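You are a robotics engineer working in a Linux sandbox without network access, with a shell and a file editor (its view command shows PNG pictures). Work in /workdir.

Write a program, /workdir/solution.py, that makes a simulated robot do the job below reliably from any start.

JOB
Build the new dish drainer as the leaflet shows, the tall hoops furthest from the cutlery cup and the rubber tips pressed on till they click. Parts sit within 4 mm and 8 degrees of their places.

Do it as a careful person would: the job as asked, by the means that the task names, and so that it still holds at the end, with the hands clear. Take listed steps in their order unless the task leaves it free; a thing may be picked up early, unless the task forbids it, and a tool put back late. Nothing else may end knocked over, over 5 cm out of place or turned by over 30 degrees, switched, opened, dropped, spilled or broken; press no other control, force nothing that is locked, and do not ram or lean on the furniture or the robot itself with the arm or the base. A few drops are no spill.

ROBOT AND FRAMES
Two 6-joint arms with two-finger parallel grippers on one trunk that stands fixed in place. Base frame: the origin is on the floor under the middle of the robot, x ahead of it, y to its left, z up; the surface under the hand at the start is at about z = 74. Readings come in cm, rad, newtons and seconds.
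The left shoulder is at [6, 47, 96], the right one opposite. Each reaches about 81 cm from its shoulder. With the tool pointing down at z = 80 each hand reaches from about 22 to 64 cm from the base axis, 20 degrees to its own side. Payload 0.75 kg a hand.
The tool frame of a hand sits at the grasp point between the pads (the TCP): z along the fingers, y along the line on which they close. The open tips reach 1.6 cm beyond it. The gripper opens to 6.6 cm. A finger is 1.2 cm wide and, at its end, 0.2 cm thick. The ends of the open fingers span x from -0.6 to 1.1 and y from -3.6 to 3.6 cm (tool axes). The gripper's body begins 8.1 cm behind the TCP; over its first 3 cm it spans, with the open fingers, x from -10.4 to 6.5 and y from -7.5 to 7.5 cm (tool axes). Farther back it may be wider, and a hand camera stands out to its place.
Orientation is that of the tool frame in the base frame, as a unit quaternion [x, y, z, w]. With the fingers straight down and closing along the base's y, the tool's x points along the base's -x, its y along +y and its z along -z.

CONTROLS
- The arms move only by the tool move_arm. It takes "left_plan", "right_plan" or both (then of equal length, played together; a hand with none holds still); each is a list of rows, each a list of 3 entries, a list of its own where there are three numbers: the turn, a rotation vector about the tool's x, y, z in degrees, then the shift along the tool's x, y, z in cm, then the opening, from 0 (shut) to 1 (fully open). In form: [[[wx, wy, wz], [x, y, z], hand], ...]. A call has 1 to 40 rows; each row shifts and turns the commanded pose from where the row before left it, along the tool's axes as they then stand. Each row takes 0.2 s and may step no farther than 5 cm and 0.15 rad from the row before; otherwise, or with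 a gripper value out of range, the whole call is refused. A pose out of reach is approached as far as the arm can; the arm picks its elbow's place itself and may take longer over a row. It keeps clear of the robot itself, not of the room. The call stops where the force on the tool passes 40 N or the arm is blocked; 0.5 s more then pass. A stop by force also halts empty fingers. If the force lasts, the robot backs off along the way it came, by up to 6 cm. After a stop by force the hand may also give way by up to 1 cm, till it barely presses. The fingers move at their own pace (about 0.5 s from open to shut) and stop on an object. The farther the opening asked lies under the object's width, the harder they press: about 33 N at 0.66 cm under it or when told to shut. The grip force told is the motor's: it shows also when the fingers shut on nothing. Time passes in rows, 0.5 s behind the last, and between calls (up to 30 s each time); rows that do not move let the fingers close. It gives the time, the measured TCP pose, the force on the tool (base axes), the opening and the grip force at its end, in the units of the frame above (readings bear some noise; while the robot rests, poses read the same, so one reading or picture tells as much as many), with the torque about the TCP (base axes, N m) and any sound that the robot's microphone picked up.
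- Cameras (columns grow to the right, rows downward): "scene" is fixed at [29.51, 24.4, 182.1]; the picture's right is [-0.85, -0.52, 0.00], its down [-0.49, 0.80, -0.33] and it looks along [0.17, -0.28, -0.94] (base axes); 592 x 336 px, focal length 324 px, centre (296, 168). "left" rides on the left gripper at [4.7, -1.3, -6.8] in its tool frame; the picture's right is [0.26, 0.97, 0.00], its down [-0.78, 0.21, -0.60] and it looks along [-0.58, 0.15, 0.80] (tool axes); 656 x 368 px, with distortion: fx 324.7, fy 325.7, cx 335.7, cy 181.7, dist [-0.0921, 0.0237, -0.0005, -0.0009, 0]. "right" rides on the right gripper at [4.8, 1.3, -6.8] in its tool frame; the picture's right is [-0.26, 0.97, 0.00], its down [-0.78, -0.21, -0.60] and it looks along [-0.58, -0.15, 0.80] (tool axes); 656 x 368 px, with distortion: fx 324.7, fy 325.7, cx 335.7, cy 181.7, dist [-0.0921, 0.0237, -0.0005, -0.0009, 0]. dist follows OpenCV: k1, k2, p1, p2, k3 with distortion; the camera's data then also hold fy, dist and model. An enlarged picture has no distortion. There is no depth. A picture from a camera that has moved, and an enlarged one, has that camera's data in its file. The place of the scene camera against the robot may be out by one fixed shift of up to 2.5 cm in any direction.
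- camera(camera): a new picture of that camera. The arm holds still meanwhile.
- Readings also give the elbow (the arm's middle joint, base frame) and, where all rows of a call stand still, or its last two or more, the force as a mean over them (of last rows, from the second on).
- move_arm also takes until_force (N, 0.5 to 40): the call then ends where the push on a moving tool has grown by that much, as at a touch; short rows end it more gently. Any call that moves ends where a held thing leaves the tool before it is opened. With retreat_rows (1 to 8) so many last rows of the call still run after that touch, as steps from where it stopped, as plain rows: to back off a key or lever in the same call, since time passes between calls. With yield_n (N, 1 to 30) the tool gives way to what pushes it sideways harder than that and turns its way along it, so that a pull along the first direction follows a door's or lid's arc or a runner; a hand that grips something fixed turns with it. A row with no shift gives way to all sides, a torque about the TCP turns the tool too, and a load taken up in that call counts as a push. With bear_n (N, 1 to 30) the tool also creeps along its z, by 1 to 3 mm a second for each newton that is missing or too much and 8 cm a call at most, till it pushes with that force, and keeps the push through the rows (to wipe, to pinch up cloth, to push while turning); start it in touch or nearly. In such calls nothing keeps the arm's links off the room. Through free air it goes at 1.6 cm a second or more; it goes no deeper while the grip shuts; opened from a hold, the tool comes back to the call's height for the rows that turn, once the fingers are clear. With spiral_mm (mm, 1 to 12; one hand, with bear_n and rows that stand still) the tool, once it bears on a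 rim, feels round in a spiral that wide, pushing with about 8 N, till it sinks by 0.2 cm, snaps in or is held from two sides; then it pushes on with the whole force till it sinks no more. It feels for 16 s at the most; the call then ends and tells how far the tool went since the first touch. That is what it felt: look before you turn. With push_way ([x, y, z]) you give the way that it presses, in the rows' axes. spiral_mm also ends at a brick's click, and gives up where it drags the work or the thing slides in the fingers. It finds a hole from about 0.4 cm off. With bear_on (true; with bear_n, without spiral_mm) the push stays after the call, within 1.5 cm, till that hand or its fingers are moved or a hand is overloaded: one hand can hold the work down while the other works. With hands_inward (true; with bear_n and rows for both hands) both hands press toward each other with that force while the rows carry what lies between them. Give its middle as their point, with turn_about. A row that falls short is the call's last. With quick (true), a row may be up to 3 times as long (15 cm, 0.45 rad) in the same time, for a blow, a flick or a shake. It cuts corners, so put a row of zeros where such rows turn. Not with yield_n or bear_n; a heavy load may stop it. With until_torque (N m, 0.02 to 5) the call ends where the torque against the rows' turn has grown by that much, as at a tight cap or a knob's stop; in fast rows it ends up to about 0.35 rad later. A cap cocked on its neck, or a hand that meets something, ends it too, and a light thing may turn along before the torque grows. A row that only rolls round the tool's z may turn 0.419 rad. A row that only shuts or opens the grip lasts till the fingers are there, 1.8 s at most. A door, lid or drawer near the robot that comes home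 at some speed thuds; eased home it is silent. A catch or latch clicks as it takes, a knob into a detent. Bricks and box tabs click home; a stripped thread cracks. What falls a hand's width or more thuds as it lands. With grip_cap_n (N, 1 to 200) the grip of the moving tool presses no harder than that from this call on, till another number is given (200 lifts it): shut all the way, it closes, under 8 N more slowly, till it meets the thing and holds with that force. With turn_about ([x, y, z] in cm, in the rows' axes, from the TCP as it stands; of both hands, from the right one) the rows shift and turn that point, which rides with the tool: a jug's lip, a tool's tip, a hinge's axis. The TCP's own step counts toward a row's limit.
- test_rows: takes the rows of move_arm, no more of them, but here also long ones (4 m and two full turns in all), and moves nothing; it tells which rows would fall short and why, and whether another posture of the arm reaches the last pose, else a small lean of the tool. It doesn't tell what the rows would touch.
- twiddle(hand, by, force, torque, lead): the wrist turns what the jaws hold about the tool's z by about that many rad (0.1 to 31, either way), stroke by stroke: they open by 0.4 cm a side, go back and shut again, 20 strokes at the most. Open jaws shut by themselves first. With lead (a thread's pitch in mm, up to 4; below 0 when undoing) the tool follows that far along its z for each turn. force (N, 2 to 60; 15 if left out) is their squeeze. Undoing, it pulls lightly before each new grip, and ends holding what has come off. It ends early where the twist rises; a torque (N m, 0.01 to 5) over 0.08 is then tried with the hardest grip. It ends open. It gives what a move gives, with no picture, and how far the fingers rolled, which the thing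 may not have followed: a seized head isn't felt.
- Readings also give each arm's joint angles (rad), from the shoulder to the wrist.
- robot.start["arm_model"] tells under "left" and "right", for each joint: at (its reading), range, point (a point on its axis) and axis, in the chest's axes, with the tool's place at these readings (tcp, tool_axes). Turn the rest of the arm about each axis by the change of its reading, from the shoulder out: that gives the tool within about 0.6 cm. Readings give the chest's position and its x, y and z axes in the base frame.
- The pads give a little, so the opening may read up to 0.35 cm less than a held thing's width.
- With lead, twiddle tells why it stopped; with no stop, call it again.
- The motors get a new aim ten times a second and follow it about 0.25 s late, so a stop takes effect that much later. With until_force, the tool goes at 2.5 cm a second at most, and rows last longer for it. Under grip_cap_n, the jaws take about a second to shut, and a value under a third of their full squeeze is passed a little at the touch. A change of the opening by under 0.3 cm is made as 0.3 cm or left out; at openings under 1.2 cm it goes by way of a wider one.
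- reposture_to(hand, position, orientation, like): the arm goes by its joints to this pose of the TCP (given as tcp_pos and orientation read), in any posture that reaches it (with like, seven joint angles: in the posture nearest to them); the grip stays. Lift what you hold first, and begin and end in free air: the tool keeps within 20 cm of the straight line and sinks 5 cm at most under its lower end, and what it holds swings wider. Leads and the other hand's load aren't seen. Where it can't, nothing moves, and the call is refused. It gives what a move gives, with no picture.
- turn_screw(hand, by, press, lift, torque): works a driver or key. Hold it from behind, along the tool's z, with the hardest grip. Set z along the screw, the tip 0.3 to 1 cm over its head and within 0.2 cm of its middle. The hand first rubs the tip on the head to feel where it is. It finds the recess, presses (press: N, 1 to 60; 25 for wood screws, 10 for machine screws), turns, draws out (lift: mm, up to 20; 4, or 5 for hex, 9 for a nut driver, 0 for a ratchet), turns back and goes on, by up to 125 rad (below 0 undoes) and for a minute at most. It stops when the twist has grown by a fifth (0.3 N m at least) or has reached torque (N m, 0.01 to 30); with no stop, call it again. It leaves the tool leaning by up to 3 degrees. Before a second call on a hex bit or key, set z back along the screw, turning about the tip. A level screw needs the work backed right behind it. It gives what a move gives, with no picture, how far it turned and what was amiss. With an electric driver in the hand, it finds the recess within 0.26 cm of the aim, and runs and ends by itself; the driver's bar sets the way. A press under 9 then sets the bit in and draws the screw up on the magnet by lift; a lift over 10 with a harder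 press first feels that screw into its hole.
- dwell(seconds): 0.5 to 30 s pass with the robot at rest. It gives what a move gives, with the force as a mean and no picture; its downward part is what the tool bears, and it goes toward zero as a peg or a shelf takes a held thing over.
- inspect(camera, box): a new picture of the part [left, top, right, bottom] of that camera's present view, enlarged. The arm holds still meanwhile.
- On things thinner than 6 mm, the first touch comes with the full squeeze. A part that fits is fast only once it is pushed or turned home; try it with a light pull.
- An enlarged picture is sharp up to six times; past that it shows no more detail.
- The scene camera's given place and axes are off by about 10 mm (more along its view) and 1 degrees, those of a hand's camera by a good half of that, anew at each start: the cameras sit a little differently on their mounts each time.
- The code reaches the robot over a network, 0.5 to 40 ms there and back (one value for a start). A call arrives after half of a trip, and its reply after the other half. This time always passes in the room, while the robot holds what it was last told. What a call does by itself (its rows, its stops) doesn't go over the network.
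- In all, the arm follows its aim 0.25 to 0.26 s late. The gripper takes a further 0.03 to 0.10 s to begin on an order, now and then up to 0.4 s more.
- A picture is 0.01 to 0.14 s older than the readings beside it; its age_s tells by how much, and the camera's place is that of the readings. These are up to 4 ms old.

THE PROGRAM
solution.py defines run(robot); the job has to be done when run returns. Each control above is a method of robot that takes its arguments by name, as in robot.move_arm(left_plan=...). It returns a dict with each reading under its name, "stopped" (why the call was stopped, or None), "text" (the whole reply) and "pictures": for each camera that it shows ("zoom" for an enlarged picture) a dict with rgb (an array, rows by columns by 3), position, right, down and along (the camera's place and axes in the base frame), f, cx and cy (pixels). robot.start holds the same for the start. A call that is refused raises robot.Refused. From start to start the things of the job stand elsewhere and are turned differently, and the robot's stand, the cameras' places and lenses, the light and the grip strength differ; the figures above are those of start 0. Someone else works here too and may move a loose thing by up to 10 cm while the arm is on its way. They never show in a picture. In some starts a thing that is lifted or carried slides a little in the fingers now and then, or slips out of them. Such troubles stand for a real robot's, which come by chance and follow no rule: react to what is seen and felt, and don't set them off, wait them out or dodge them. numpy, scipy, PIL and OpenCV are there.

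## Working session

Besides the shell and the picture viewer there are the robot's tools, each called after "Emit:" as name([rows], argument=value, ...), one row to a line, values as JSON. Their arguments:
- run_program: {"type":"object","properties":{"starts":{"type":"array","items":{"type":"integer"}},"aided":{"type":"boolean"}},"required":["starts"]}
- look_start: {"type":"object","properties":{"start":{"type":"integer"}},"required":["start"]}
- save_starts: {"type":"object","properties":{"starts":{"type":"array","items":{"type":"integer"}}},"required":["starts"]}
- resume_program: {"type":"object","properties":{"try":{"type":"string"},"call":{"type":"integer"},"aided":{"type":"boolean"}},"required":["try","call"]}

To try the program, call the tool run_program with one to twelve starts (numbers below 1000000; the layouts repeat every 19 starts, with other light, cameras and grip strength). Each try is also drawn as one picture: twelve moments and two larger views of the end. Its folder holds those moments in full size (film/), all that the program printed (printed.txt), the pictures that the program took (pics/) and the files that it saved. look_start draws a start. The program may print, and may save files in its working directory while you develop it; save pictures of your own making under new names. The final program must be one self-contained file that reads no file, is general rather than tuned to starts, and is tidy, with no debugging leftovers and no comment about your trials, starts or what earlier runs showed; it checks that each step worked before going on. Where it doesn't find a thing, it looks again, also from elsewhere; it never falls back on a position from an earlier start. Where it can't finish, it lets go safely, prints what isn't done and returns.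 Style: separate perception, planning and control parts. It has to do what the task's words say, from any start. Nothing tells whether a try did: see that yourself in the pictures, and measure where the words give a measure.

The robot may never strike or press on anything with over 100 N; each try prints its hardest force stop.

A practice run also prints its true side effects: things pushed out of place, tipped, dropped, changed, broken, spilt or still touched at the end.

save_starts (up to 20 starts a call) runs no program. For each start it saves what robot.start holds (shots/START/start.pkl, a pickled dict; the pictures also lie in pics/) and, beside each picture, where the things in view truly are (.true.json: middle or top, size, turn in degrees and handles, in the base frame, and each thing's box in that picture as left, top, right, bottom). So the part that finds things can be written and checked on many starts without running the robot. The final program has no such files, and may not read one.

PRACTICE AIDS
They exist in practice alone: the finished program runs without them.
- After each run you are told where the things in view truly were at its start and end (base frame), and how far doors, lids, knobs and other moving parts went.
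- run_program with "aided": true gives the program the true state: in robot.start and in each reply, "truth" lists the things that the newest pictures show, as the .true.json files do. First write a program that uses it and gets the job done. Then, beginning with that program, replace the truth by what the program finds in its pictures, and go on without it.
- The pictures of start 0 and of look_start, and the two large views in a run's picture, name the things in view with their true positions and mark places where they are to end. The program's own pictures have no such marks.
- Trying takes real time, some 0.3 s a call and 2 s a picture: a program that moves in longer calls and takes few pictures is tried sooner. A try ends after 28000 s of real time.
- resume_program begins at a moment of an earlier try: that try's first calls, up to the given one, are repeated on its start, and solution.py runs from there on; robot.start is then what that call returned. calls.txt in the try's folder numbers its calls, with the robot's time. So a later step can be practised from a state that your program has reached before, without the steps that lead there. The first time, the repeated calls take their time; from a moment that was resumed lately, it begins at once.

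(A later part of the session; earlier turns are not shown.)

```bash
cd /workdir; cat src/90_job.py; cat src/76_handler.py
```

```text
# ======================================================================================
# The job
# ======================================================================================
class Job:
    """Fills the seats one by one, and puts right what goes wrong on the way."""

    PATIENCE = 14

    def __init__(self, robot):
        self.world = World({hand: Arm(robot, hand) for hand in HANDS})
        self.mover = Mover(self.world)
        self.inspector = Inspector(self.world, self.mover)
        self.handler = Handler(self.world, self.mover, self.inspector)
        self.seats = leaflet_steps()

    def missing(self):
        wanted = collections.Counter(seat.kind for seat in self.seats)
        return wanted - collections.Counter(part.kind for part in self.world.parts)

    def free_arms(self):
        return [arm for arm in self.world.arms.values() if not self.world.held_by(arm)]

    def nearest_arm(self, place):
        return min(self.free_arms(), key=lambda arm: np.linalg.norm(arm.chain.shoulder - place))

    def look_over(self, middle, reach, kinds, upright):
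        """Takes the missing parts of these kinds that are within reach of middle into the world."""
        world = self.world
        arms = [self.nearest_arm(np.r_[middle, world.table])] if abs(middle[1]) > 12 else self.free_arms()
        search = self.inspector.seek(arms, np.r_[middle - reach, world.table], np.r_[middle + reach, world.table + 14])
        for kind in kinds if search else []:
            if count := self.missing()[kind]:
                world.parts += [Part(world, kind, frame) for frame in search.find(kind, count, world.things(), upright)]

    def survey(self, hint=None):
        """Finds all missing parts: on their trays, round the hinted place, or anywhere on the table."""
        world = self.world
        for wider in (0, 4, 8):
            for place, kinds in TRAYS:
                if sum(self.missing()[kind] for kind in kinds) > (hint is not None and not wider):
                    self.look_over(apply(world.leaflet, [*place, 0])[:2], np.array([20, 17]) + wider, kinds, True)
            if self.missing() and hint is not None:
                self.look_over(hint[:2], np.array([13, 13]) + wider, self.missing(), False)
        for place in itertools.product((0, -25, 25, -48, 48), (-8, 12)):
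            if self.missing():
                self.look_over(apply(world.leaflet, [*place, 0])[:2], np.array([17, 17]), self.missing(), False)
        if self.missing():
            raise Trouble("not found: " + ", ".join(kind.name for kind in self.missing()))
        world.surveyed = True

    def find_anew(self, part):
        """Searches for a lost part. If no hand had it, its neighbours may have been moved as well."""
        world, hint = self.world, apply(part.pose, part.body.middle)
        gone = [other for other in world.parts if other is part or other.carrier is part
                or not (part.holder or part.placed or other.holder or other.placed)]
        world.parts, world.surveyed = [other for other in world.parts if other not in gone], False
        for seat in self.seats:
            seat.part = None if seat.part in gone else seat.part
        self.take_stock(hint)

    def take_stock(self, hint=None):
        self.clear_hands()
        self.inspector.deck(self.nearest_arm(self.world.deck[:3, 3]))
        self.survey(hint)

    def clear_hands(self):
        for arm in self.world.arms.values():
            if not self.world.held_by(arm) and arm.jaws == 0:
                arm.set_jaws(arm.opening + 1.25)
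            self.mover.withdraw(arm)

    def recover(self, part, lost):
        """After a mishap with this part: gets the hands clear and finds out where the part is."""
        part.mishaps += 1
        if part.holder:
            part.holder.feel()
            if part.holder.emptied or lost and not self.inspector.near_hand(part):
                return self.find_anew(part)
        elif lost:
            return self.find_anew(part)
        self.clear_hands()
        if not part.holder:
            self.inspector.at_rest(self.nearest_arm(part.pose[:3, 3]), part)

    def seated(self, seat):
        """Whether the seat's part sits as it should."""
        part, goal = seat.part, self.world.seat_pose(seat)
        offset = apply(part.pose, part.body.middle) - apply(goal, part.body.middle)
        turn = abs(wrapped(heading(inverse(goal) @ part.pose), np.pi)) if part.kind.turns == 2 else 0
        return part.kind is TIP or np.linalg.norm(offset) < 0.36 and max(turn, lean(inverse(goal) @ part.pose)) < np.radians(6.5)

    def choose(self, seat):
        """The part to go on with, and the best plan for it. A part in a hand comes first, then a stray one."""
        world, best, chosen = self.world, NO_PLAN, None
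        loose = sorted((part for part in world.parts if part.kind is seat.kind and not part.placed), key=lambda part: part.pose[0, 3])
        strays = [part for part in loose if lean(part.pose) > 0.25 or abs(apply(inverse(world.deck), part.pose[:3, 3])[0]) < 18]
        for part in [part for part in loose if part.holder] or strays or loose:
            plan = Planner(world, part, world.seat_pose(seat)).plan(best.cost - 0.3)
            if plan.cost < best.cost - 0.3:
                best, chosen = plan, part
        if not chosen:
            raise Trouble(f"no way was found to bring the {seat.kind.name} to its place")
        return chosen, best

    def advance(self, seat, part, plan):
        """Does the next step toward filling a seat."""
        if not part.holder:
            self.handler.pick(part, plan.first)
        elif plan.way == "pass":
            self.handler.hand_over(part, plan.second)
        elif plan.way == "rest":
            self.handler.set_down(part, plan.second)
        else:
            self.handler.insert(part, seat, plan.second)

    def attempt(self, action, part=None):
        """Does something, with this part or with none, and recovers if it goes wrong."""
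        for _ in range(4):
            try:
                return action()
            except Trouble as trouble:
                print(f"Looking again, as {trouble}.")
                lost = isinstance(trouble, Lost) and trouble.part in self.world.parts
                part = trouble.part if lost else part
                action = functools.partial(self.recover, part, lost) if part in self.world.parts else self.take_stock
        raise Trouble("one mishap followed another")

    def empty_seat(self):
        """The first seat that is still to be filled. A part that sits badly counts as loose again."""
        for seat in self.seats:
            if seat.part and not self.seated(seat):
                print(f"The {seat.kind.name} does not sit right.")
                seat.part.pass_to(None)
                seat.part.mishaps += 1
                seat.part = None
        held = [part.kind for part in self.world.parts if part.holder]
        empty = [seat for seat in self.seats if not seat.part and (not seat.base or seat.base.part)]
        return next((seat for seat in empty if seat.kind in held or not held), None)

    def draw_near(self):
        """Draws the deck nearer if the dish's seat is too far for the right hand, but never far from its first place."""
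        world, arm = self.world, self.world.arms["right"]
        beyond = np.linalg.norm((apply(world.deck, [*DISH_SEAT, 0]) - arm.chain.shoulder)[:2]) - 65.5
        allowed = 3.5 - gap(world.deck, world.leaflet)[0]
        if beyond > 0 and allowed > 1 and len(self.free_arms()) == 2:
            self.handler.draw_deck(hold_on_deck(world, arm), min(beyond + 2, allowed))

    def build(self):
        steps = collections.Counter()
        while seat := self.empty_seat():
            steps[seat] += 1
            if steps[seat] > self.PATIENCE:
                raise Trouble(f"the {seat.kind.name} would not go in")
            if seat.kind is DISH:
                self.attempt(self.draw_near)
            part, plan = self.choose(seat)
            self.attempt(functools.partial(self.advance, seat, part, plan), part)

    def check(self):
        """Looks at all parts once more."""
        for part in self.inspector.overview([seat.part for seat in self.seats]):
            if part in self.world.parts:
                self.attempt(functools.partial(self.inspector.at_rest, self.nearest_arm(part.pose[:3, 3]), part), part)

    def complete(self):
        for _ in range(3):
            self.build()
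            self.check()
            if not self.empty_seat():
                return
        raise Trouble("not all parts stay in their places")

    def park(self):
        for arm in self.world.arms.values():
            self.mover.park(arm)

    def leave(self):
        """Puts down what the hands hold, and takes them out of the way."""
        for arm in self.world.arms.values():
            with contextlib.suppress(Trouble):
                if part := self.world.held_by(arm):
                    self.handler.put_away(part)
            with contextlib.suppress(Trouble):
                self.mover.park(arm)

    def run(self):
        try:
            self.park()
            self.inspector.calibrate()
            self.survey()
            self.complete()
            print("The drainer is built.")
        except Trouble as trouble:
            undone = collections.Counter(seat.kind.name for seat in self.seats if not seat.part)
            print(f"Gave up: {trouble}. Not put in:", ", ".join(f"{name} ({count})" for name, count in undone.items()))
        self.leave()


def run(robot):
    Job(robot).run()
# ======================================================================================
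# Control: handling parts
# ======================================================================================
TCP = np.zeros((1, 3))


class Handler:
    """Picks parts up, passes them from hand to hand, sets them down and puts them in their seats."""

    def __init__(self, world, mover, inspector):
        self.world, self.mover, self.inspector = world, mover, inspector

    def _grip(self, arm, part, grasp):
        """Goes in from the stand-off and shuts the jaws on the part."""
        tool = part.pose @ grasp.frame
        arm.glide(backed(tool, STAND_OFF * 0.65), 5)
        arm.settle(backed(tool, STAND_OFF * 0.6), TCP, 0.1)
        arm.glide(tool, 3)
        if np.linalg.norm(arm.miss(tool, TCP)) > 0.7 or arm.settle(tool, TCP, 0.12, tries=3) > 0.3:
            raise Trouble(f"the fingers did not get round the {part.kind.name}")
        if not max(grasp.width - 0.55, 0.08) < arm.grip() < grasp.width + 0.35:
            arm.set_jaws(grasp.opening)
            raise Trouble(f"the fingers did not close on the {part.kind.name}")

    def _let_go(self, part, seat=None):
        arm, opening = part.holder, part.grasp.opening
        part.pass_to(None, seat=seat)
        arm.set_jaws(opening)
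        arm.glide(backed(arm.tool, STAND_OFF), 4)
        self.mover.withdraw(arm)

    def _approach(self, arm, part, grasp):
        """Takes the open hand to the stand-off before a part."""
        tool = part.pose @ grasp.frame
        ready = backed(tool, STAND_OFF)
        self.mover.withdraw(arm)
        arm.set_jaws(grasp.opening)
        self.mover.bring(arm, Space(self.world, arm, others=[]).way_out(ready, Z, grasp.opening), [ready, tool])
        arm.glide(ready, 8)

    def pick(self, part, hold):
        arm, grasp = hold.arm, hold.grasp
        part.pose = hold.frame
        self._approach(arm, part, grasp)
        if not self.inspector.glance(arm, part):
            self.inspector.at_rest(arm, part)
            self._approach(arm, part, grasp)
        self._grip(arm, part, grasp)
        part.pass_to(arm, grasp)
        arm.glide(shifted(arm.tool, 2.5 * Z), 4)
        self.mover.withdraw(arm)

    def hand_over(self, part, hold):
        giver, taker, grasp = part.holder, hold.arm, hold.grasp
        self.mover.bring(giver, hold.frame @ inverse(part.relative))
        self.inspector.in_hand(part)
        if hands_apart(part.grasp.moved(inverse(part.relative)), grasp, giver.hand) < 0.3:
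            raise Trouble(f"the {part.kind.name} has slid in the fingers")
        tool = part.pose @ grasp.frame
        taker.set_jaws(grasp.opening)
        self.mover.bring(taker, Space(self.world, taker).way_out(tool, -tool[:3, 2], grasp.opening, STAND_OFF))
        self._grip(taker, part, grasp)
        opening = part.grasp.opening
        part.pass_to(taker, grasp)
        giver.set_jaws(opening)
        giver.glide(Space(self.world, giver).way_out(giver.tool, -giver.tool[:3, 2], opening, STAND_OFF), 5)

    def _over(self, part, frame, height):
        """The tool pose that holds the part so high over this pose."""
        return shifted(frame, height * Z) @ inverse(part.relative)

    def _bring_over(self, part, frame, height):
        arm, low, there = part.holder, self._over(part, frame, height), self._over(part, frame, 0)
        self.mover.bring(arm, Space(self.world, arm, others=[]).way_out(low, Z, arm.opening), [low, there, backed(there, STAND_OFF)])

    def _check_in_hand(self, part):
        """Measures how the part sits in the fingers, and gives up the plan if that has changed much."""
        before = part.relative
        self.inspector.in_hand(part)
        if np.linalg.norm(apply(before, part.body.marks) - apply(part.relative, part.body.marks), axis=1).max() > 1.2:
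            raise Trouble(f"the {part.kind.name} has slid in the fingers")

    def set_down(self, part, hold):
        arm = part.holder
        self._bring_over(part, hold.frame, 3)
        self._check_in_hand(part)
        arm.glide(self._over(part, hold.frame, 0.6), 5)
        arm.glide(self._over(part, hold.frame, -0.1), 2)
        part.pose = hold.frame
        self._let_go(part)
        self.inspector.at_rest(self.world.other(arm), part)

    def put_away(self, part):
        """Lays a part, just as it is held, on the table in front of the deck."""
        corners = apply(part.pose, part.body.corners)
        foot = np.r_[corners[:, :2].mean(axis=0), min(corners[:, 2].min(), part.holder.tool[2, 3] - 2)]
        frame = shifted(part.pose, apply(self.world.deck, [8 * SIDE[part.holder.hand], -15.5, 0.2]) - foot)
        self._bring_over(part, frame, 3)
        part.holder.glide(self._over(part, frame, 0), 3)
        self._let_go(part)

    def draw_deck(self, hold, distance):
        """Takes the deck by its ledge and draws it so far toward the robot. It turns a little as it comes."""
        world, arm, ledge = self.world, hold.arm, Part(self.world, LEDGE, hold.frame)
        self._approach(arm, ledge, hold.grasp)
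        self._grip(arm, ledge, hold.grasp)
        start, way = arm.tool, -world.deck[:3, 1]
        q = arm.chain.reach(shifted(start, distance * way))
        for force in range(0, 22, 3):
            arm.bear(q, force, way)
            if (arm.tool - start)[:3, 3] @ way > distance - 0.5:
                break
        arm.bear(arm.q, 0)
        shift = (arm.tool - start)[:3, 3] * (1, 1, 0)
        world.deck = shifted(world.deck @ LEDGE_PLACE, shift) @ pose(rot_z(-0.035 * shift @ way)) @ inverse(LEDGE_PLACE)
        arm.set_jaws(hold.grasp.opening)
        arm.glide(backed(arm.tool, STAND_OFF), 4)
        self.inspector.deck(arm)

    def _goal(self, part, seat):
        """The seat's pose, turned as the part is."""
        return min(self.world.seat_pose(seat) @ turns(part.kind), key=lambda frame: gap(frame, part.pose)[1])

    def _offset(self, part, goal):
        """How far the part's feet are beside their places, and how high over them."""
        offsets = apply(part.pose, part.body.feet) - apply(goal, part.body.feet)
        return np.linalg.norm(offsets[:, :2], axis=1).max(), offsets[:, 2].mean()

    def _line_up(self, part, goal):
        """Comes down in short steps till the part is just over its seat and in line with it."""
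        arm, depth = part.holder, part.kind.depth
        for tolerance in (0.07, 0.09, 0.12, 0.15):
            arm.glide(self._over(part, goal, depth + 1.5), 5)
            for height in (1.1, 0.8, 0.55, 0.35):
                arm.follow([arm.chain.reach(self._over(part, goal, depth + height))], 0.15, learn=0.6)
            if self._offset(part, goal)[0] < tolerance:
                break
        return self._offset(part, goal)[0]

    def _enter(self, part, goal):
        """Brings a part's foot in. If it is held up, it is pressed straight down so that the lead-in can guide it."""
        arm, start = part.holder, self._offset(part, goal)[1]
        arm.glide(self._over(part, goal, start - 0.9), 3)
        for force in (4, 7, None):
            height = self._offset(part, goal)[1]
            if height < start - 0.7 or force is None:
                return height < start - 0.7
            arm.bear(arm.chain.reach(self._over(part, goal, height)), force)

    def _lower(self, part, goal):
        """Lowers a part into its seat as far as it goes freely. Tells whether that is far enough."""
        if part.kind is not TIP and not self._enter(part, goal):
            return False
        for height in [0.5] if part.kind is TIP else [*np.arange(part.kind.depth - 2.0, 0.5, -2.2), -0.35]:
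            part.holder.glide(self._over(part, goal, height), 3)
            if self._offset(part, goal)[1] > height + 0.8:
                return False
        return True

    def _press(self, part, goal):
        """Presses a tip harder and harder till it clicks or slides aside. Tells whether it clicked."""
        arm, snaps = part.holder, part.holder.snaps
        q = arm.chain.reach(self._over(part, goal, 0))
        for force in (6, 10, 14, 18, 22):
            arm.bear(q, force)
            if arm.snaps > snaps or self._offset(part, goal)[0] > 0.35:
                break
        arm.bear(arm.q, 0)
        return arm.snaps > snaps

    def insert(self, part, seat, hold):
        arm, observer, height = part.holder, self.world.other(part.holder), part.kind.depth + 2
        self._bring_over(part, hold.frame, height)
        if seat.base:
            self.inspector.at_rest(observer, seat.base.part)
        elif self.inspector.deck(observer) > 1.0:
            raise Trouble("the deck has been moved")
        arm.glide(self._over(part, self._goal(part, seat), height + 3), 8)
        self._check_in_hand(part)
        goal, snaps = self._goal(part, seat), arm.snaps
        aim = shifted(goal, 0.12 * (part.mishaps > 1) * rot_z(2.4 * part.mishaps) @ X)
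        self._line_up(part, aim)
        if not self._lower(part, aim) or part.kind is TIP and arm.snaps == snaps and not self._press(part, aim):
            arm.glide(self._over(part, goal, height), 4)
            raise Trouble(f"the {part.kind.name} did not go in")
        part.pose, seat.part = goal, part
        self._let_go(part, seat)
        self.inspector.at_rest(observer, part)
```

```bash
cd /workdir; cat src/70_arm.py src/72_mover.py src/74_inspector.py
```

```text
# ======================================================================================
# Control: one arm
# ======================================================================================
class Arm:
    """Drives one arm by its joints, making up for their sag and friction."""

    SAG = np.array([0, 0.015, 0.010, 0.011, 0.007, 0])
    FRICTION = np.array([0.0045, 0.001, 0.0072, 0.0028, 0.0016, 0.0055])
    LOADED_FRICTION = np.array([0, 0.0095, 0, 0, 0, 0])
    STIFFNESS = 100 * np.array([120, 225, 200, 45, 70, 10])

    def __init__(self, robot, hand):
        self.robot, self.hand = robot, hand
        self.chain = Chain(hand, robot.start)
        self.camera = HandCamera(robot, hand, self.chain)
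        self.read(robot.start)
        self.trim, self.way = np.zeros(6), np.zeros(6)
        self.aim, self.jaws, self.in_step = self.q, 1.0, False
        self.gripped, self.snaps = 0.0, 0

    def read(self, reply):
        self.reply = reply
        self.q = joint_reading(reply, self.hand, self.chain)
        self.opening = reply[self.hand + "_opening"]

    @property
    def tool(self):
        return self.chain.tool(self.q)

    @property
    def emptied(self):
        """Whether what the jaws had gripped has gone."""
        return self.opening < 0.4 * self.gripped

    def shape(self, q=None, opening=None):
        return arm_things(self.hand, self.chain, self.q if q is None else q, self.opening if opening is None else opening)

    def _aim_for(self, q):
        """The command that brings the joints to q, each coming the way it last went."""
        load = self.chain.load(q)
        return q - self.SAG * load + self.way * (self.FRICTION + self.LOADED_FRICTION * abs(load)) + self.trim

    def _rows(self, aim, pace):
        """Rows that take the command to these joint angles."""
        count = 1
        while True:
            poses = [self.chain.forward(self.aim + (aim - self.aim) * k / count) for k in range(count + 1)]
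            steps = [inverse(a) @ b for a, b in zip(poses, poses[1:])]
            worst = max(np.max(np.divide(gap(np.eye(4), step), (4.8, 0.145))) for step in steps) / pace
            if worst <= 1:
                self.aim = aim
                return [[np.degrees(rotation_vector(step[:3, :3])).tolist(), step[:3, 3].tolist(), self.jaws]
                        for step in steps]
            count = max(count + 1, int(count * worst))

    def _still(self, count):
        return [[[0, 0, 0], [0, 0, 0], self.jaws]] * count

    def _play(self, rows):
        for first in range(0, len(rows), 40):
            self.read(self.robot.move_arm(**{self.hand + "_plan": rows[first:first + 40]}))
            self.snaps += any(line.startswith("heard") and ("snap" in line or "click" in line)
                              for line in self.reply["text"].splitlines())
            if self.reply["stopped"] or "out of reach" in self.reply["text"]:
                self.way[:], self.aim, self.in_step = 0, self.q, False
                raise Trouble(f"the {self.hand} arm stopped: {self.reply['stopped'] or 'out of reach'}")
            if self.emptied:
                raise Trouble(f"the {self.hand} hand has lost what it held")

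    def synchronise(self):
        """Makes the robot's command the same as the one kept here. Needs free air."""
        self.trim[:] = 0
        self.aim = self._aim_for(self.q)
        tool = self.chain.forward(self.aim)
        try:
            self.read(self.robot.reposture_to(hand=self.hand, position=tool[:3, 3].tolist(),
                                              orientation=Rotation.from_matrix(tool[:3, :3]).as_quat().tolist(),
                                              like=np.insert(self.aim, 2, 0).tolist()))
            self.in_step = True
        except self.robot.Refused:
            self.aim = self.q

    def follow(self, path, pace=1.0, pause=0, learn=0.0):
        """Goes through these joint readings, with pause rows of rest at each."""
        rows, last = [], self.q
        for q in path:
            self.way = np.clip((q - last) / 0.0015, -1, 1)
            rows += self._rows(self._aim_for(q), pace) + self._still(pause)
            last = q
        self._play(rows)
        self.trim = np.clip(self.trim + learn * (last - self.q), -0.02, 0.02)

    def glide(self, tool, speed=6.0):
        """Goes to this pose along a straight line."""
        start = self.tool
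        count = int(max(np.divide(gap(start, tool), (1.0, 0.08)))) + 1
        path = self.chain.reach(np.array([between(start, tool, (k + 1) / count) for k in range(count)]))
        if self.chain.room(path).min() < min(self.chain.room(self.q) - 0.02, -0.12) or abs(np.diff([self.q, *path], axis=0)).max() > 1:
            raise Trouble(f"the {self.hand} arm cannot go straight there")
        self.follow(path, speed / 24)

    def miss(self, tool, points):
        """By how much these points of the tool would have to move for it to be at this pose."""
        return apply(tool, points) - apply(self.tool, points)

    def settle(self, tool, points, tolerance, tries=6):
        """Brings these points of the tool within tolerance of their places. Gives the miss that is left."""
        for attempt in range(tries + 1):
            miss = np.linalg.norm(self.miss(tool, points) * (1, 1, 0.4), axis=1).max()
            if miss < tolerance or attempt == tries:
                return miss
            self.follow([self.chain.reach(tool)], learn=0.5)

    def bear(self, q, force, direction=-Z):
        """Bends the soft joints so that the tool, held up at readings q, presses in this direction with this force."""
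        torques = force * direction @ self.chain.jacobian(q)[:3]
        self._play(self._rows(self._aim_for(q) + torques / self.STIFFNESS, 0.15))

    def set_jaws(self, opening):
        """Opens or shuts the jaws to this width."""
        jaws = float(np.clip(opening / FULL_OPENING, 0, 1))
        if jaws != self.jaws:
            self.jaws, self.gripped = jaws, 0.0
            self._play(self._still(1))

    def grip(self):
        """Shuts the jaws, and gives the width at which they stop."""
        self.set_jaws(0)
        self.gripped = self.opening
        return self.gripped

    def feel(self):
        """Stands still for a moment, so that the jaws follow what they hold."""
        self.read(self.robot.dwell(seconds=1.0))
# ======================================================================================
# Control: moving through free air
# ======================================================================================
class Mover:
    """Takes the arms from place to place, clear of the things and of each other."""

    def __init__(self, world):
        self.world = world

    def withdraw(self, arm):
        """Takes an arm out from among the things: an empty hand first back along its fingers, then up and inward."""
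        space = Space(self.world, arm)
        inward = unit(Z + unit(arm.chain.shoulder - arm.tool[:3, 3]))
        ways = [(0.9, -arm.tool[:3, 2], STAND_OFF)] * (not self.world.held_by(arm)) + [(0.8 * ROOMY, Z, 17), (0.9, inward, 10)]
        for wanted, direction, most in ways:
            if space.clearance(arm.q, arm.opening) < wanted:
                arm.glide(space.way_out(arm.tool, direction, arm.opening, most=most), 7)

    def travel(self, arm, q):
        """Goes to these readings. Tells whether there was a way."""
        if not arm.in_step:
            arm.synchronise()
        path = Space(self.world, arm).route(arm.q, q, arm.opening)
        if path is not None and abs(q - arm.q).max() > 0.002:
            arm.trim *= 0.3
            arm.follow(path, 0.7 if self.world.held_by(arm) else 1.0, pause=1, learn=0.5)
            arm.in_step &= bool(abs(arm.q - q).max() < 0.03)
        return path is not None

    def park(self, arm):
        """Takes an arm up and to its own side."""
        self.withdraw(arm)
        for x, y, z in [(30, 40, 34), (24, 46, 38), (38, 34, 38)]:
            if self.travel(arm, arm.chain.reach(pose(axes(-Z, Y), [x, -y * SIDE[arm.hand], self.world.table + z]))):
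                return
        raise Trouble(f"the {arm.hand} arm finds no way aside")

    def make_room(self, arm, tools):
        """Takes the other arm aside if it is idle and would be near this one at any of these poses."""
        other, things = self.world.other(arm), [*self.world.parts, DECK]
        near, alone = Space(self.world, arm, things), Space(self.world, arm, things, [])
        postures = [] if self.world.held_by(other) else arm.chain.reach(np.array(tools))
        if any(near.clearance(q, arm.opening) < alone.clearance(q, arm.opening) for q in postures):
            self.park(other)

    def bring(self, arm, tool, onward=()):
        """Goes to this pose; the other arm makes room for that, and for going on to the onward poses."""
        other, q = self.world.other(arm), arm.chain.reach(tool)
        self.withdraw(arm)
        self.make_room(arm, [tool, *onward])
        for aside in [other] * (not self.world.held_by(other)) + [arm]:
            if self.travel(arm, q):
                return
            self.park(aside)
        if not self.travel(arm, q):
            raise Trouble(f"the {arm.hand} arm finds no free way")
# ======================================================================================
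# Control: looking
# ======================================================================================
def resting(part):
    """The subject for a part that no hand holds."""
    frame, turn = part.pose, 0.04 if part.kind.turns == 2 else 1e-3
    hidden = part.kind.depth + 0.1 if part.placed and part.kind is not TIP else holder_height(part.kind)
    return Subject(part.body, frame, frame, (0.04, 0.04, turn, 0.15, 0.15, 0.3), frame[2, 3] + hidden if lean(frame) < 0.25 else 0)


class Inspector:
    """Moves the hands' cameras to good places and brings the world up to date from what they show."""

    GOOD, FAIR = 0.65, 0.4

    def __init__(self, world, mover):
        self.world, self.mover, self.sights = world, mover, Sights(world)

    def _snap(self, arm, subject=None):
        if subject:
            reach = subject.body.box + np.sign(subject.body.box - subject.body.middle)
            view = arm.camera.zoom(apply(subject.guess, reach), arm.q)
        else:
            view = arm.camera.whole()
        view.blockers = self.world.robot_in_view(arm, view.q)
        return view

    def _free(self, arm):
        self.mover.withdraw(arm)
        arm.set_jaws(FULL_OPENING)

    def _visit(self, arm, ranked):
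        """Goes to the best of these postures to which there is a way. Gives what is known after a look from there."""
        return next((known for q, known in ranked[:5] if self.mover.travel(arm, q)), None)

    def _sight_deck(self, calibration, arm, count):
        """Takes pictures till the arm has so many sightings of the deck. Tells whether they all fit together."""
        world = self.world
        for attempt in range(45):
            if calibration.count(arm.hand) >= count or calibration.misfits >= 3:
                break
            found = bool(calibration.sightings) and attempt % 8 < 7
            middle = calibration.deck[:3, 3] if found else np.array([46, 0, world.table])
            steepest, scatter = (1.0, 6) if found else (0.6, 3 + attempt / 2)
            postures = self.sights.around(arm, middle + [-2, 0, 2], (21, 35), steepest, 10, scatter)
            if self._visit(arm, [(q, True) for q in itertools.islice(postures, 5)]):
                if calibration.add(arm.camera.whole(), middle):
                    world.table, world.deck = calibration.table, calibration.deck
        self.mover.park(arm)
        return calibration.misfits < 3 and calibration.count(arm.hand) >= count / 2

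    def calibrate(self):
        """Finds the deck, and fits both arms and their cameras to pictures of it. Begins anew if it is moved meanwhile."""
        world = self.world
        for _ in range(4):
            calibration = Calibration({hand: arm.camera for hand, arm in world.arms.items()})
            done = all(self._sight_deck(calibration, world.arms[hand], count)
                       for hand, count in [("left", 10), ("right", 16), ("left", 16)])
            if world.leaflet is None and len(calibration.sightings) > 2:
                world.leaflet = world.deck
            if done:
                return
        raise Trouble("the deck was not found")

    def seek(self, arms, low, high, count=6):
        """A search over this box, made of new pictures from these arms, or None if they cannot look there."""
        points = np.array(list(itertools.product(*np.linspace(0.9 * low + 0.1 * high, 0.1 * low + 0.9 * high, 5).T)))
        known, views = np.zeros((len(points), 3, 3)), []
        for arm in arms:
            self._free(arm)
            for _ in range(count // len(arms)):
                after = self._visit(arm, self.sights.for_region(arm, points, known))
                if after is not None:
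                    known = after
                    views.append(self._snap(arm))
        return Search(views, low, high, self.world.table) if len(views) > 1 else None

    def _fit(self, views, subject):
        fit = Fit(views, subject)
        if fit.quality > self.GOOD:
            return fit
        wide = Fit(views, subject._replace(spread=np.multiply(subject.spread, 3.5)))
        return max(fit, Fit(views, subject._replace(guess=wide.pose)), key=lambda fit: fit.quality)

    def measure(self, arm, subject, without, steepest=1.3, fewest=2):
        """The fit of a subject to new pictures from this arm, or None if it does not show."""
        self._free(arm)
        things, views, fit = self.world.things(without), [], None
        known = np.diag(1 / np.square(subject.spread))
        while len(views) < fewest + 2:
            known = self._visit(arm, self.sights.for_subject(arm, subject, things, known, steepest, not views))
            if known is None:
                break
            views.append(covered(self._snap(arm, subject), things))
            if len(views) >= fewest:
                fit = self._fit(views, subject)
                if fit.quality < self.GOOD and len(views) > fewest:
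                    latest = self._fit(views[-fewest:], subject)
                    fit = latest if latest.quality > fit.quality + 0.2 else fit
                if fit.quality > self.GOOD and fit.doubt < 0.07:
                    break
        return fit if fit and fit.quality > self.FAIR else None

    def _update(self, arm, part, subject):
        fit = self.measure(arm, subject, [part])
        if not fit:
            raise Lost(part)
        part.pose = fit.pose

    def in_hand(self, part):
        """Measures with the other hand's camera how a part sits in the fingers."""
        subject = Subject(part.body, part.pose, backed(part.holder.tool, -0.5), (0.05, 0.08, 0.04, 0.3, 0.15, 0.3), 0)
        self._update(self.world.other(part.holder), part, subject)

    def at_rest(self, arm, part):
        """Measures a part that no hand holds."""
        self._update(arm, part, resting(part))

    def near_hand(self, part):
        """Searches all round the fingers for a part that has swung in them. Tells whether it is there."""
        arm, reach = part.holder, part.body.size + 1
        search = self.seek([self.world.other(arm)], arm.tool[:3, 3] - reach, arm.tool[:3, 3] + reach, 4)
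        for frame in search.find(part.kind, 1, self.world.things([part]), upright=False) if search else []:
            if part.body.clearance(frame, apply(arm.tool, np.outer([-1, 0, 1], Z)), 9) < 1:
                part.pose = frame
                return True
        return False

    def glance(self, arm, part):
        """Tells whether a part shows, from where the hand stands, as it should, and then corrects its pose a little."""
        subject = resting(part)._replace(pivot=backed(arm.tool, -STAND_OFF), spread=(0.02, 0.02, 0.03, 0.15, 0.2, 0.06))
        fit = Fit([covered(self._snap(arm), self.world.things([part]))], subject)
        if fit.quality > self.GOOD:
            part.pose = fit.pose
        return fit.quality > self.GOOD

    def overview(self, parts):
        """Looks over the deck, and gives those of these parts that do not show clearly where they should be."""
        world, unclear = self.world, []
        corners = apply(world.deck, block((-17, -12, 1), (17, 12, 13)))
        views = []
        for arm in world.arms.values():
            search = self.seek([arm], corners.min(axis=0), corners.max(axis=0), 3)
            views += search.views if search else []
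            self.mover.park(arm)
        for part in parts:
            fit = Fit([covered(view, world.things([part])) for view in views], resting(part)) if views else None
            if fit and fit.quality > self.GOOD and fit.doubt < 0.12:
                part.pose = fit.pose
            else:
                unclear.append(part)
        return unclear

    def _sockets(self, arm, fewest):
        """The deck's pose by the holes of its sockets, or None if they are not near their places."""
        deck = self.world.deck
        fit = self.measure(arm, Subject(HOLES, deck, deck, (1e-4, 1e-4, 0.008, 0.15, 0.15, 0.03), 0), [DECK], 0.8, fewest)
        return stay_pose([*fit.pose[:2, 3], heading(fit.pose)], self.world.table) if fit and fit.quality > 0.5 else None

    def _deck_anew(self, arm):
        """Searches for the deck by its holes and by the wires that stand in them."""
        world = self.world
        wires = [apply(inverse(world.deck) @ part.pose, part.body.core["black"]) for part in world.parts
                 if part.placed and part.kind in (HANDLE, TALL_HOOP, LOW_HOOP)]
        corners = apply(world.deck, block((-22, -17, 0), (22, 17, 13)))
        surveyed, world.surveyed = world.surveyed, False
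        try:
            search = self.seek([arm], corners.min(axis=0), corners.max(axis=0), 4)
        finally:
            world.surveyed = surveyed
        loose = [(part.body, part.pose) for part in world.parts if not part.placed]
        return search.stand(np.vstack([SOCKETS[:, :3], *wires]), world.deck, loose) if search else world.deck

    def deck(self, arm):
        """Checks where the deck stands, and finds it anew if it has been moved. Tells how far it has gone."""
        world, before = self.world, self.world.deck
        for attempt in range(5):
            found = self._sockets(arm, 3 if attempt else 1)
            if found is None:
                world.deck = self._deck_anew(arm)
                continue
            moved = np.linalg.norm(apply(found, HOLES.box) - apply(before, HOLES.box), axis=1).max()
            if moved < 0.15 or attempt:
                world.deck = before if moved < 0.15 else found
                return moved
        raise Trouble("the deck was not found again")
```

```bash
cd /workdir; cat src/50_world.py src/56_plan.py src/20_kit.py
```

```text
# ======================================================================================
# Planning: what is where, and free ways through it
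# ======================================================================================
ROOMY = 2.4
OVER_THE_TABLE = Body([("deck", block((20, -80, TABLE_Z), (90, 80, TABLE_Z + 13.5)))])


class Part:
    """One part of the kit: lying loose, held by an arm, or placed on the deck or on a carrier, which is another part."""

    def __init__(self, world, kind, frame):
        self.world, self.kind, self.body = world, kind, kind.body
        self.holder, self.grasp, self.placed, self.carrier = None, None, False, None
        self.relative, self.mishaps = frame, 0

    @property
    def base(self):
        if self.placed:
            return self.carrier.pose if self.carrier else self.world.deck
        return self.holder.tool if self.holder else np.eye(4)

    @property
    def pose(self):
        return self.base @ self.relative

    @pose.setter
    def pose(self, frame):
        self.relative = inverse(self.base) @ frame

    def pass_to(self, holder, grasp=None, seat=None):
        frame = self.pose
        self.holder, self.grasp, self.placed = holder, grasp, seat is not None
        self.carrier = seat.base.part if seat and seat.base else None
        self.pose = frame


class World:
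    """The arms, the deck and the parts. Until it is surveyed, anything may stand anywhere on the table."""

    def __init__(self, arms):
        self.arms, self.parts = arms, []
        self.table, self.deck, self.leaflet = TABLE_Z, None, None
        self.surveyed = False

    def other(self, arm):
        return self.arms[OTHER[arm.hand]]

    def held_by(self, arm):
        return next((part for part in self.parts if part.holder is arm), None)

    def seat_pose(self, seat):
        return (seat.base.part.pose if seat.base else self.deck) @ seat.relative

    def things(self, without=()):
        """The (body, pose) pairs of the parts and the deck's fittings."""
        parts = [(part.body, part.pose) for part in self.parts
                 if part not in without and not (part.carrier and part.carrier in without)]
        return parts + [(DECK, self.deck)] * (self.deck is not None and DECK not in without)

    def robot_in_view(self, arm, q):
        """What of the robot may show in this arm's camera when it stands at readings q."""
        return [(finger_body(arm.opening), arm.chain.tool(q)), (PLATFORM, np.eye(4)), *self.other(arm).shape()]


class Space:
    """What one arm, and the part that it may carry, has to keep clear of."""

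    # Room to be left in addition by the three links, the palm, the fingers and a carried part.
    EXTRA = (1.2, 1.2, 0.8, 0.6, 0.0, 0.0)

    def __init__(self, world, arm, without=(), others=None, loaded=True):
        self.arm, self.floor, held = arm, world.table + TRAY_FLOOR, world.held_by(arm)
        self.carried = (held.body, held.relative) if held and loaded else None
        things = world.things([*without, held]) + (world.other(arm).shape() if others is None else others)
        self.clouds = [apply(frame, body.cloud) for body, frame in things]
        self.lows = np.array([cloud.min(axis=0) for cloud in self.clouds]).reshape(-1, 3)
        self.highs = np.array([cloud.max(axis=0) for cloud in self.clouds]).reshape(-1, 3)
        solids = [(body, np.eye(4)) for body in [PLATFORM, TRUNK] + [OVER_THE_TABLE] * (not world.surveyed)]
        solids += [(body, frame) for body, frame in [(DECK_PLATE, world.deck), (LEAFLET, world.leaflet)] if frame is not None]
        self.solids = [(body, inverse(frame)) for body, frame in solids]
        middle = 0 if world.leaflet is None else world.leaflet[1, 3]
        self.walls = np.clip([middle - 60, middle + 60], [-62, 57], [-57, 62]) if middle else (-57, 57)

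    def clearance(self, q, opening, enough=ROOMY):
        things = self.arm.shape(q, opening)
        if self.carried:
            things.append((self.carried[0], things[-1][1] @ self.carried[1]))
        placed = [apply(frame, body.corners) for body, frame in things]
        folded = 3 * (things[1][0].distances(apply(inverse(things[1][1]), placed[3])).min() - 0.4)
        ends, across = np.vstack(placed[2:]), np.vstack(placed[1:])[:, 1]
        spare = np.repeat(np.subtract(0.7, 2 * np.array(self.EXTRA[2:len(placed)])), list(map(len, placed[2:])))
        least = min(enough, folded, (ends[:, 2] - self.floor + spare).min(), across.min() - self.walls[0], self.walls[1] - across.max(),
                    *((body.distances(apply(back, ends)) + spare).min() for body, back in self.solids))
        for (body, frame), corners, extra in zip(things, placed, self.EXTRA):
            near = np.all((self.lows < corners.max(axis=0) + least + extra)
                          & (self.highs > corners.min(axis=0) - least - extra), axis=1)
            if least > 0 and near.any():
                points = np.vstack([self.clouds[k] for k in np.nonzero(near)[0]])
                least = body.clearance(frame, points, least + extra) - extra
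        return least

    def roomy(self, q, opening):
        return self.clearance(q, opening) > ROOMY - 0.01

    def way_out(self, tool, direction, opening, least=0.0, most=17.0):
        """The nearest pose in this direction that is roomy, or else the roomiest that can be reached along it."""
        chain, best = self.arm.chain, (-np.inf, tool)
        last = chain.reach(tool)
        tightest = min(self.clearance(last, opening), 0.6) - 0.4
        for distance in np.arange(least, most + 0.1):
            there = shifted(tool, direction * distance)
            q = chain.reach(there)
            if chain.room(q) < min(chain.room(last), -0.03) or abs(q - last).max() > 0.8:
                break
            last, clearance = q, self.clearance(q, opening)
            if clearance > best[0] - 0.02:
                best = (clearance, there)
            if not tightest < clearance < ROOMY - 0.01:
                break
        return best[1]

    def passable(self, start, end, opening, need):
        count = int(np.sum(abs(end - start) * [60, 60, 50, 25, 30, 13]) / max(1.7 * need, 1.2)) + 1
        shares = sorted(np.arange(1, count + 1) / count, key=lambda share: abs(share - 0.5))
        return all(self.clearance(start + (end - start) * share, opening, need + 0.01) >= need for share in shares)

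    def route(self, start, end, opening):
        """Joint waypoints from start to end that keep clear, or None."""
        need = 0.85 * min(self.clearance(start, opening), self.clearance(end, opening)) - 0.05
        if self.passable(start, end, opening, need):
            return [end]
        random = np.random.default_rng(0)
        for attempt in range(150):
            scatter = np.array([0.5, 0.3, 0.6, 0.2, 0.5, 0.2]) * min(attempt / 10, 1)
            bases = [start + (end - start) * random.uniform(0.1, 0.9)] if attempt % 3 == 0 else [start, end]
            ways = [q + (0.15 + attempt / 200) * (random.normal(size=6) * scatter - np.eye(6)[1]) for q in bases]
            if all(self.arm.chain.room(q) > 0 and self.clearance(q, opening) >= need for q in ways):
                if all(self.passable(a, b, opening, need) for a, b in zip([start, *ways], [*ways, end])):
                    return [*ways, end]
        return None
# ======================================================================================
# Planning: how a part gets to its place
# ======================================================================================
# A part is held by first, and goes to second by this way: "insert", "rest" or "pass".
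Plan = collections.namedtuple("Plan", "cost first way second")
NO_PLAN = Plan(np.inf, None, None, None)


def cheapest(plans):
    return min(plans, key=lambda plan: plan.cost, default=NO_PLAN)


def hold_on_deck(world, arm):
    """The best hold of this arm on the deck's ledge."""
    stances = Stances(Space(world, arm, others=[]), grasps(LEDGE), world.deck @ LEDGE_PLACE)
    hold = min(map(stances.hold, range(len(stances.choices))), key=lambda hold: hold.cost + hold.grasp.skew)
    if hold.frame is None:
        raise Trouble("the deck cannot be reached")
    return hold


class Planner:
    """Plans the way of one part to a pose: in one hand, from hand to hand, or by a rest on the table."""

    PASS_COST, REST_COST = 1.6, 2.5

    def __init__(self, world, part, goal, hold=None):
        self.world, self.part, self.goal, self.kind = world, part, goal, part.kind
        self.spaces = {hand: Space(world, arm, [part], [], loaded=False) for hand, arm in world.arms.items()}
        self.all = grasps(part.kind)
        if part.holder and not hold:
            hold = Hold(0.0, part.holder, part.grasp.moved(inverse(part.relative)), part.pose)
        self.starts = {hold.arm.hand: InAir(hold.arm, [hold.grasp], hold.frame)} if hold else self._stances(part.pose)

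    def _ratings(self, choices, share):
        """The costs of these grasps, with this share of their skew. After mishaps, other grasps get their chance."""
        chance = np.random.default_rng(self.part.mishaps).uniform(0, max(self.part.mishaps - 1, 0), len(choices))
        return np.array([grasp.risk + share * grasp.skew for grasp in choices]) + chance * (len(choices) > 1)

    def _stances(self, frame):
        return {hand: Stances(space, self.all, frame) for hand, space in self.spaces.items()}

    def _carry(self, starts, frame, way):
        """The best plan that takes the part to frame in one hand."""
        best = NO_PLAN
        for hand, firsts in starts.items():
            seconds, extras = Stances(self.spaces[hand], firsts.choices, frame), self._ratings(firsts.choices, 1)
            bounds = extras + firsts.least + seconds.least
            for index in np.argsort(bounds):
                if bounds[index] >= best.cost - 0.1:
                    break
                second = seconds.hold(index)
                if extras[index] + second.cost < best.cost:
                    first = firsts.hold(index)
                    best = cheapest([best, Plan(extras[index] + first.cost + second.cost, first, way, second)])
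        return best

    def meeting(self, first, second):
        """A pose of the part in the air at which the arms of these two holds can both grip it, or None."""
        holds = (first, second)
        a, b = (hold.grasp.frame for hold in holds)
        own = pose(axes(a[:3, 2] + b[:3, 2] + 1e-3 * a[:3, 0], a[:3, 2] - b[:3, 2]), (a[:3, 3] + b[:3, 3]) / 2)
        frames = np.array([pose(rot_z(yaw) @ rot_x(roll) @ axes(bearing(0, tilt), Y * SIDE[first.arm.hand]), [x, 0, 0])
                           for yaw in (-0.4, 0, 0.4) for roll in (-0.4, 0, 0.4) for tilt in np.arange(-0.6, 2.0, 0.3)
                           for x in self.world.leaflet[0, 3] - np.array([12, 6, 0])]) @ inverse(own)
        frames[:, 2, 3] += self.world.table + 23
        postures = [hold.arm.chain.reach(frames @ np.array([hold.grasp.frame, backed(hold.grasp.frame, 9)])[:, None])
                    for hold in holds]
        room = np.min([hold.arm.chain.room(qs).min(axis=0) for hold, qs in zip(holds, postures)], axis=0)
        costs = sum(0.1 * qs[0, :, 3] ** 2 + 0.02 * qs[0, :, 5] ** 2 for qs in postures) - 2 * np.minimum(room, 0.45)
        for k in [k for k in np.argsort(costs) if room[k] > 0.08][:25]:
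            stands = [(qs[0, k], hold.grasp.opening) for hold, qs in zip(holds, postures)]
            if all(self.spaces[hold.arm.hand].roomy(*stand) for hold, stand in zip(holds, stands)):
                if Space(self.world, second.arm, self.world.parts, first.arm.shape(*stands[0])).clearance(*stands[1]) > 0.3:
                    return frames[k]
        return None

    def _pairs(self, firsts, seconds, extras):
        """Pairs of holds whose hands come from different sides, each with its cost so far; roughly the cheapest first."""
        own, first_extras = np.array([grasp.frame for grasp in firsts.choices])[:, None, None], self._ratings(firsts.choices, 0.1)
        frames = turns(self.kind)[::max(1, self.kind.turns // 12)] @ np.array([grasp.frame for grasp in self.all])[:, None]
        spread = np.arccos(np.clip(np.sum(frames[..., :3, 2] * own[..., :3, 2], axis=-1), -1, 1))
        apart = np.linalg.norm(frames[..., :3, 3] - own[..., :3, 3], axis=-1) * np.sin(spread / 2)
        costs = self.PASS_COST + first_extras[:, None, None] + extras[:, None] + 0.8 * np.maximum(1.3 - spread, 0)
        bounds = np.where((spread > 0.7) & (apart > 1.5), costs + firsts.least[:, None, None] + seconds.least[:, None], np.inf)
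        order = np.argsort(bounds, axis=None)[:np.isfinite(bounds).sum()]
        for i, k, turn in zip(*np.unravel_index(order, bounds.shape)):
            second = seconds.hold(k)
            if np.isfinite(second.cost) and np.isfinite((first := firsts.hold(i)).cost):
                yield (bounds[i, k, turn], costs[i, k, turn] + first.cost + second.cost,
                       first, second._replace(grasp=second.grasp.moved(frames[k, turn])))

    def _pass(self, firsts, seconds, extras, limit):
        """The best plan that costs less than limit and passes the part from one hand to the other."""
        best, patience = NO_PLAN._replace(cost=limit), 6000
        for bound, cost, first, second in self._pairs(firsts, seconds, extras):
            if bound >= best.cost - 0.2 or patience < 0:
                break
            if cost < best.cost - 0.1:
                clearance = hands_apart(first.grasp, second.grasp, first.arm.hand)
                cost, patience = cost + 1.5 * (1.5 - clearance) ** 2, patience - (8 if best.way else 1)
                if clearance > 0.5 and cost < best.cost:
                    frame, patience = self.meeting(first, second), patience - 20
                    best = best if frame is None else Plan(cost, first, "pass", second._replace(frame=frame))
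        return best if best.way else NO_PLAN

    def _passes(self, limit):
        for hand, firsts in self.starts.items():
            yield self._pass(firsts, Stances(self.spaces[OTHER[hand]], self.all, self.goal), self._ratings(self.all, 1), limit)

    def _relays(self):
        """Plans that pass the part to the other hand, only to take it back with a better grasp."""
        random = np.random.default_rng(0)
        for _, (hand, firsts) in itertools.product(range(6), self.starts.items()):
            extras = self._ratings(self.all, 0) + random.exponential(20, len(self.all))
            there = self._pass(firsts, InAir(self.world.arms[OTHER[hand]], self.all), extras, np.inf)
            if there.way and (back := Planner(self.world, self.part, self.goal, there.second).plan(relay=False)).way:
                yield there._replace(cost=there.cost + back.cost)

    def _rests(self):
        """Plans that set the part down on the free table in front of the deck, where a hand can take it on."""
        size, things = self.kind.body.high[0], self.world.things([self.part])
        for u, v in sorted(itertools.product((0, -5, 5, -10, 10), (2.5, 4)), key=lambda spot: abs(spot[0]) - spot[1]):
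            spot = self.world.deck @ pose(None, [u, -12 - size - v, 0])
            if spot[0, 3] - size > self.world.leaflet[0, 3] - 19 and all(body.clearance(frame, spot[None, :3, 3], 9) > size + 3 for body, frame in things):
                down = self._carry(self.starts, spot, "rest")
                if down.way and (on := self._carry(self._stances(spot), self.goal, "insert")).way:
                    yield down._replace(cost=self.REST_COST + down.cost + on.cost)

    def plan(self, limit=np.inf, relay=True):
        """The best plan, if it costs less than limit."""
        best = self._carry(self.starts, self.goal, "insert")
        if self.kind is not TIP and min(best.cost, limit) > self.PASS_COST + 0.5:
            best = cheapest([best, *self._passes(min(best.cost, limit))])
        if self.kind.stands and min(best.cost, limit) > self.REST_COST + 1.5:
            best = cheapest([best, *itertools.islice(self._rests(), 2)])
        if relay and self.kind is not TIP and np.isinf(min(best.cost, limit)):
            best = next(self._relays(), NO_PLAN)
        return best
# ======================================================================================
# The kit. The deck's x runs along it toward the cup; each part has its origin at its foot.
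# ======================================================================================
TABLE_Z = 74.0
TRAY_FLOOR, DECK_FLOOR = 0.4, 1.4
HOOP_PITCH, HOOP_SPAN, HANDLE_SPAN = 2.6, 9.0, 11.0
SOCKETS = np.array(
    [[-12.5 + HOOP_PITCH * i, -4.0 + s * HOOP_SPAN / 2, 2.9, 0.335, 0.7] for i in range(8) for s in (-1, 1)]
    + [[16.0 * end, s * HANDLE_SPAN / 2, 2.9, 0.335, 0.7] for end in (-1, 1) for s in (-1, 1)]
    + [[-10.98 + 7.495 * i, 8.18, 3.0, 0.75, 1.1] for i in range(3)])


def arch(span, height, corner):
    """The pieces of a wire bent into two legs and a bar."""
    side = [[span / 2, 0, 0]] + [[span / 2 - corner * (1 - np.cos(a)), 0, height - corner * (1 - np.sin(a))]
                                 for a in np.linspace(0, np.pi / 2, 5)]
    line = np.array(side + [[-x, y, z] for x, y, z in side[::-1]])
    return [("black", rod(a, b, 0.275)) for a, b in zip(line, line[1:])]


# Turns: how many turns about its upright axis leave a part alike. Depth: how far it goes into its place.
# Stands: whether it may be set down on the table.
Kind = collections.namedtuple("Kind", "name turns depth stands body")
HANDLE = Kind("handle", 2, 1.6, False,
              Body(arch(HANDLE_SPAN, 5.15, 1.0) + [("beech", rod([-4.17, 0, 5.15], [4.17, 0, 5.15], 0.8, 24))]))
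TALL_HOOP = Kind("tall hoop", 2, 1.6, False, Body(arch(HOOP_SPAN, 9.5, 2.0)))
LOW_HOOP = Kind("low hoop", 2, 1.6, False, Body(arch(HOOP_SPAN, 6.0, 2.0)))
POST = Kind("post", 24, 1.6, False, Body(
    [("beech", lathe([(0.68, 0), (0.68, 11.0)])), ("beech", lathe([(0.43, 11.0), (0.43, 12.05)]))], turned=True))
TIP = Kind("tip", 24, 1.1, True, Body([("teal", lathe([(0.93, 0), (0.93, 1.62), (0.62, 2.0)]))], turned=True))
DISH = Kind("sponge dish", 2, 0.9, True, Body([("black", tub([(6.95, 5.5, 0), (7.0, 5.6, 2.52)], 0.62))], hollow=True))
CUP = Kind("cup", 2, 1.2, True, Body([("black", tub([(10.95, 5.5, 0), (11.0, 5.6, 7.85)], 0.62))], hollow=True))
DIVIDER = Kind("divider", 2, 7.6, False, Body([("teal", np.vstack(
    [block((-x, -0.18, z), (x, 0.18, z)) for x, z in [(2.4, 0), (2.4, 7.65), (1.54, 9.62), (1.25, 9.82)]]))]))
CUP_SEAT, DISH_SEAT = (11.03, -4.5), (11.03, 6.8)
# The near wall of the cup's frame, by which the deck can be taken.
LEDGE = Kind("deck", 2, 0.0, False, Body([("deck", block((-2.8, -0.16, 0), (2.8, 0.16, 1.2)))]))
LEDGE_PLACE = pose(None, [CUP_SEAT[0], CUP_SEAT[1] - 5.71, DECK_FLOOR])


def frame_walls(seat, length, top):
    half = np.array([3.18, length / 2])
    return [("deck", block((*(seat + low), DECK_FLOOR), (*(seat + high), top)))
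            for side in (-1, 1) for way in np.eye(2)
            for low, high in [(-half * (1 - way) + side * way * (half - 0.33), half * (1 - way) + side * way * half)]]


DECK = Body([("deck", lathe([(r, DECK_FLOOR), (r, 3.0)], 12) + [u, v, 0]) for u, v, _, _, r in SOCKETS]
            + frame_walls(CUP_SEAT, 11.75, 2.6) + frame_walls(DISH_SEAT, 7.7, 2.25))
HOLES = Body([("hole", lathe([(r, z)]) + [u, v, 0]) for u, v, z, r, _ in SOCKETS])
DECK_PLATE = Body([("deck", block((-17.5, -12, 0), (17.5, 12, DECK_FLOOR)))])
LEAFLET = Body([("deck", np.vstack([block((-27, 14, 0), (27, 45, 0)), block((-27, 24, 32), (27, 45, 32))]))])

# Where the trays are looked for first: their middles against the deck, and what they should hold.
TRAYS = [((-34, -2.5), [HANDLE, TALL_HOOP, LOW_HOOP]), ((31, -2), [CUP, DISH, DIVIDER, POST, TIP])]


def holder_height(kind):
    """How much of a part's foot is hidden by what keeps it upright on its tray."""
    return 0.0 if kind.stands else 1.7


class Seat:
    """The place of one part, on the deck or on the part in another seat."""

    def __init__(self, kind, position, turn=np.pi / 2, base=None):
        self.kind, self.base, self.relative = kind, base, pose(rot_z(turn), position)
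        self.part = None


def leaflet_steps():
    """All seats, in the order in which they are filled."""
    handles = [Seat(HANDLE, [u, 0, DECK_FLOOR]) for u in SOCKETS[16:20:2, 0]]
    hoops = [Seat(TALL_HOOP if k < 4 else LOW_HOOP, [u, -4.0, DECK_FLOOR]) for k, u in enumerate(SOCKETS[:16:2, 0])]
    posts = [Seat(POST, [u, v, DECK_FLOOR]) for u, v in SOCKETS[[21, 20, 22], :2]]
    tips = [Seat(TIP, [0, 0, 11.0], base=post) for post in posts]
    dish, cup = Seat(DISH, [*DISH_SEAT, DECK_FLOOR]), Seat(CUP, [*CUP_SEAT, DECK_FLOOR])
    return [*handles, *hoops, *posts, *tips, dish, cup, Seat(DIVIDER, [0, 0, 0.3], base=cup)]
```

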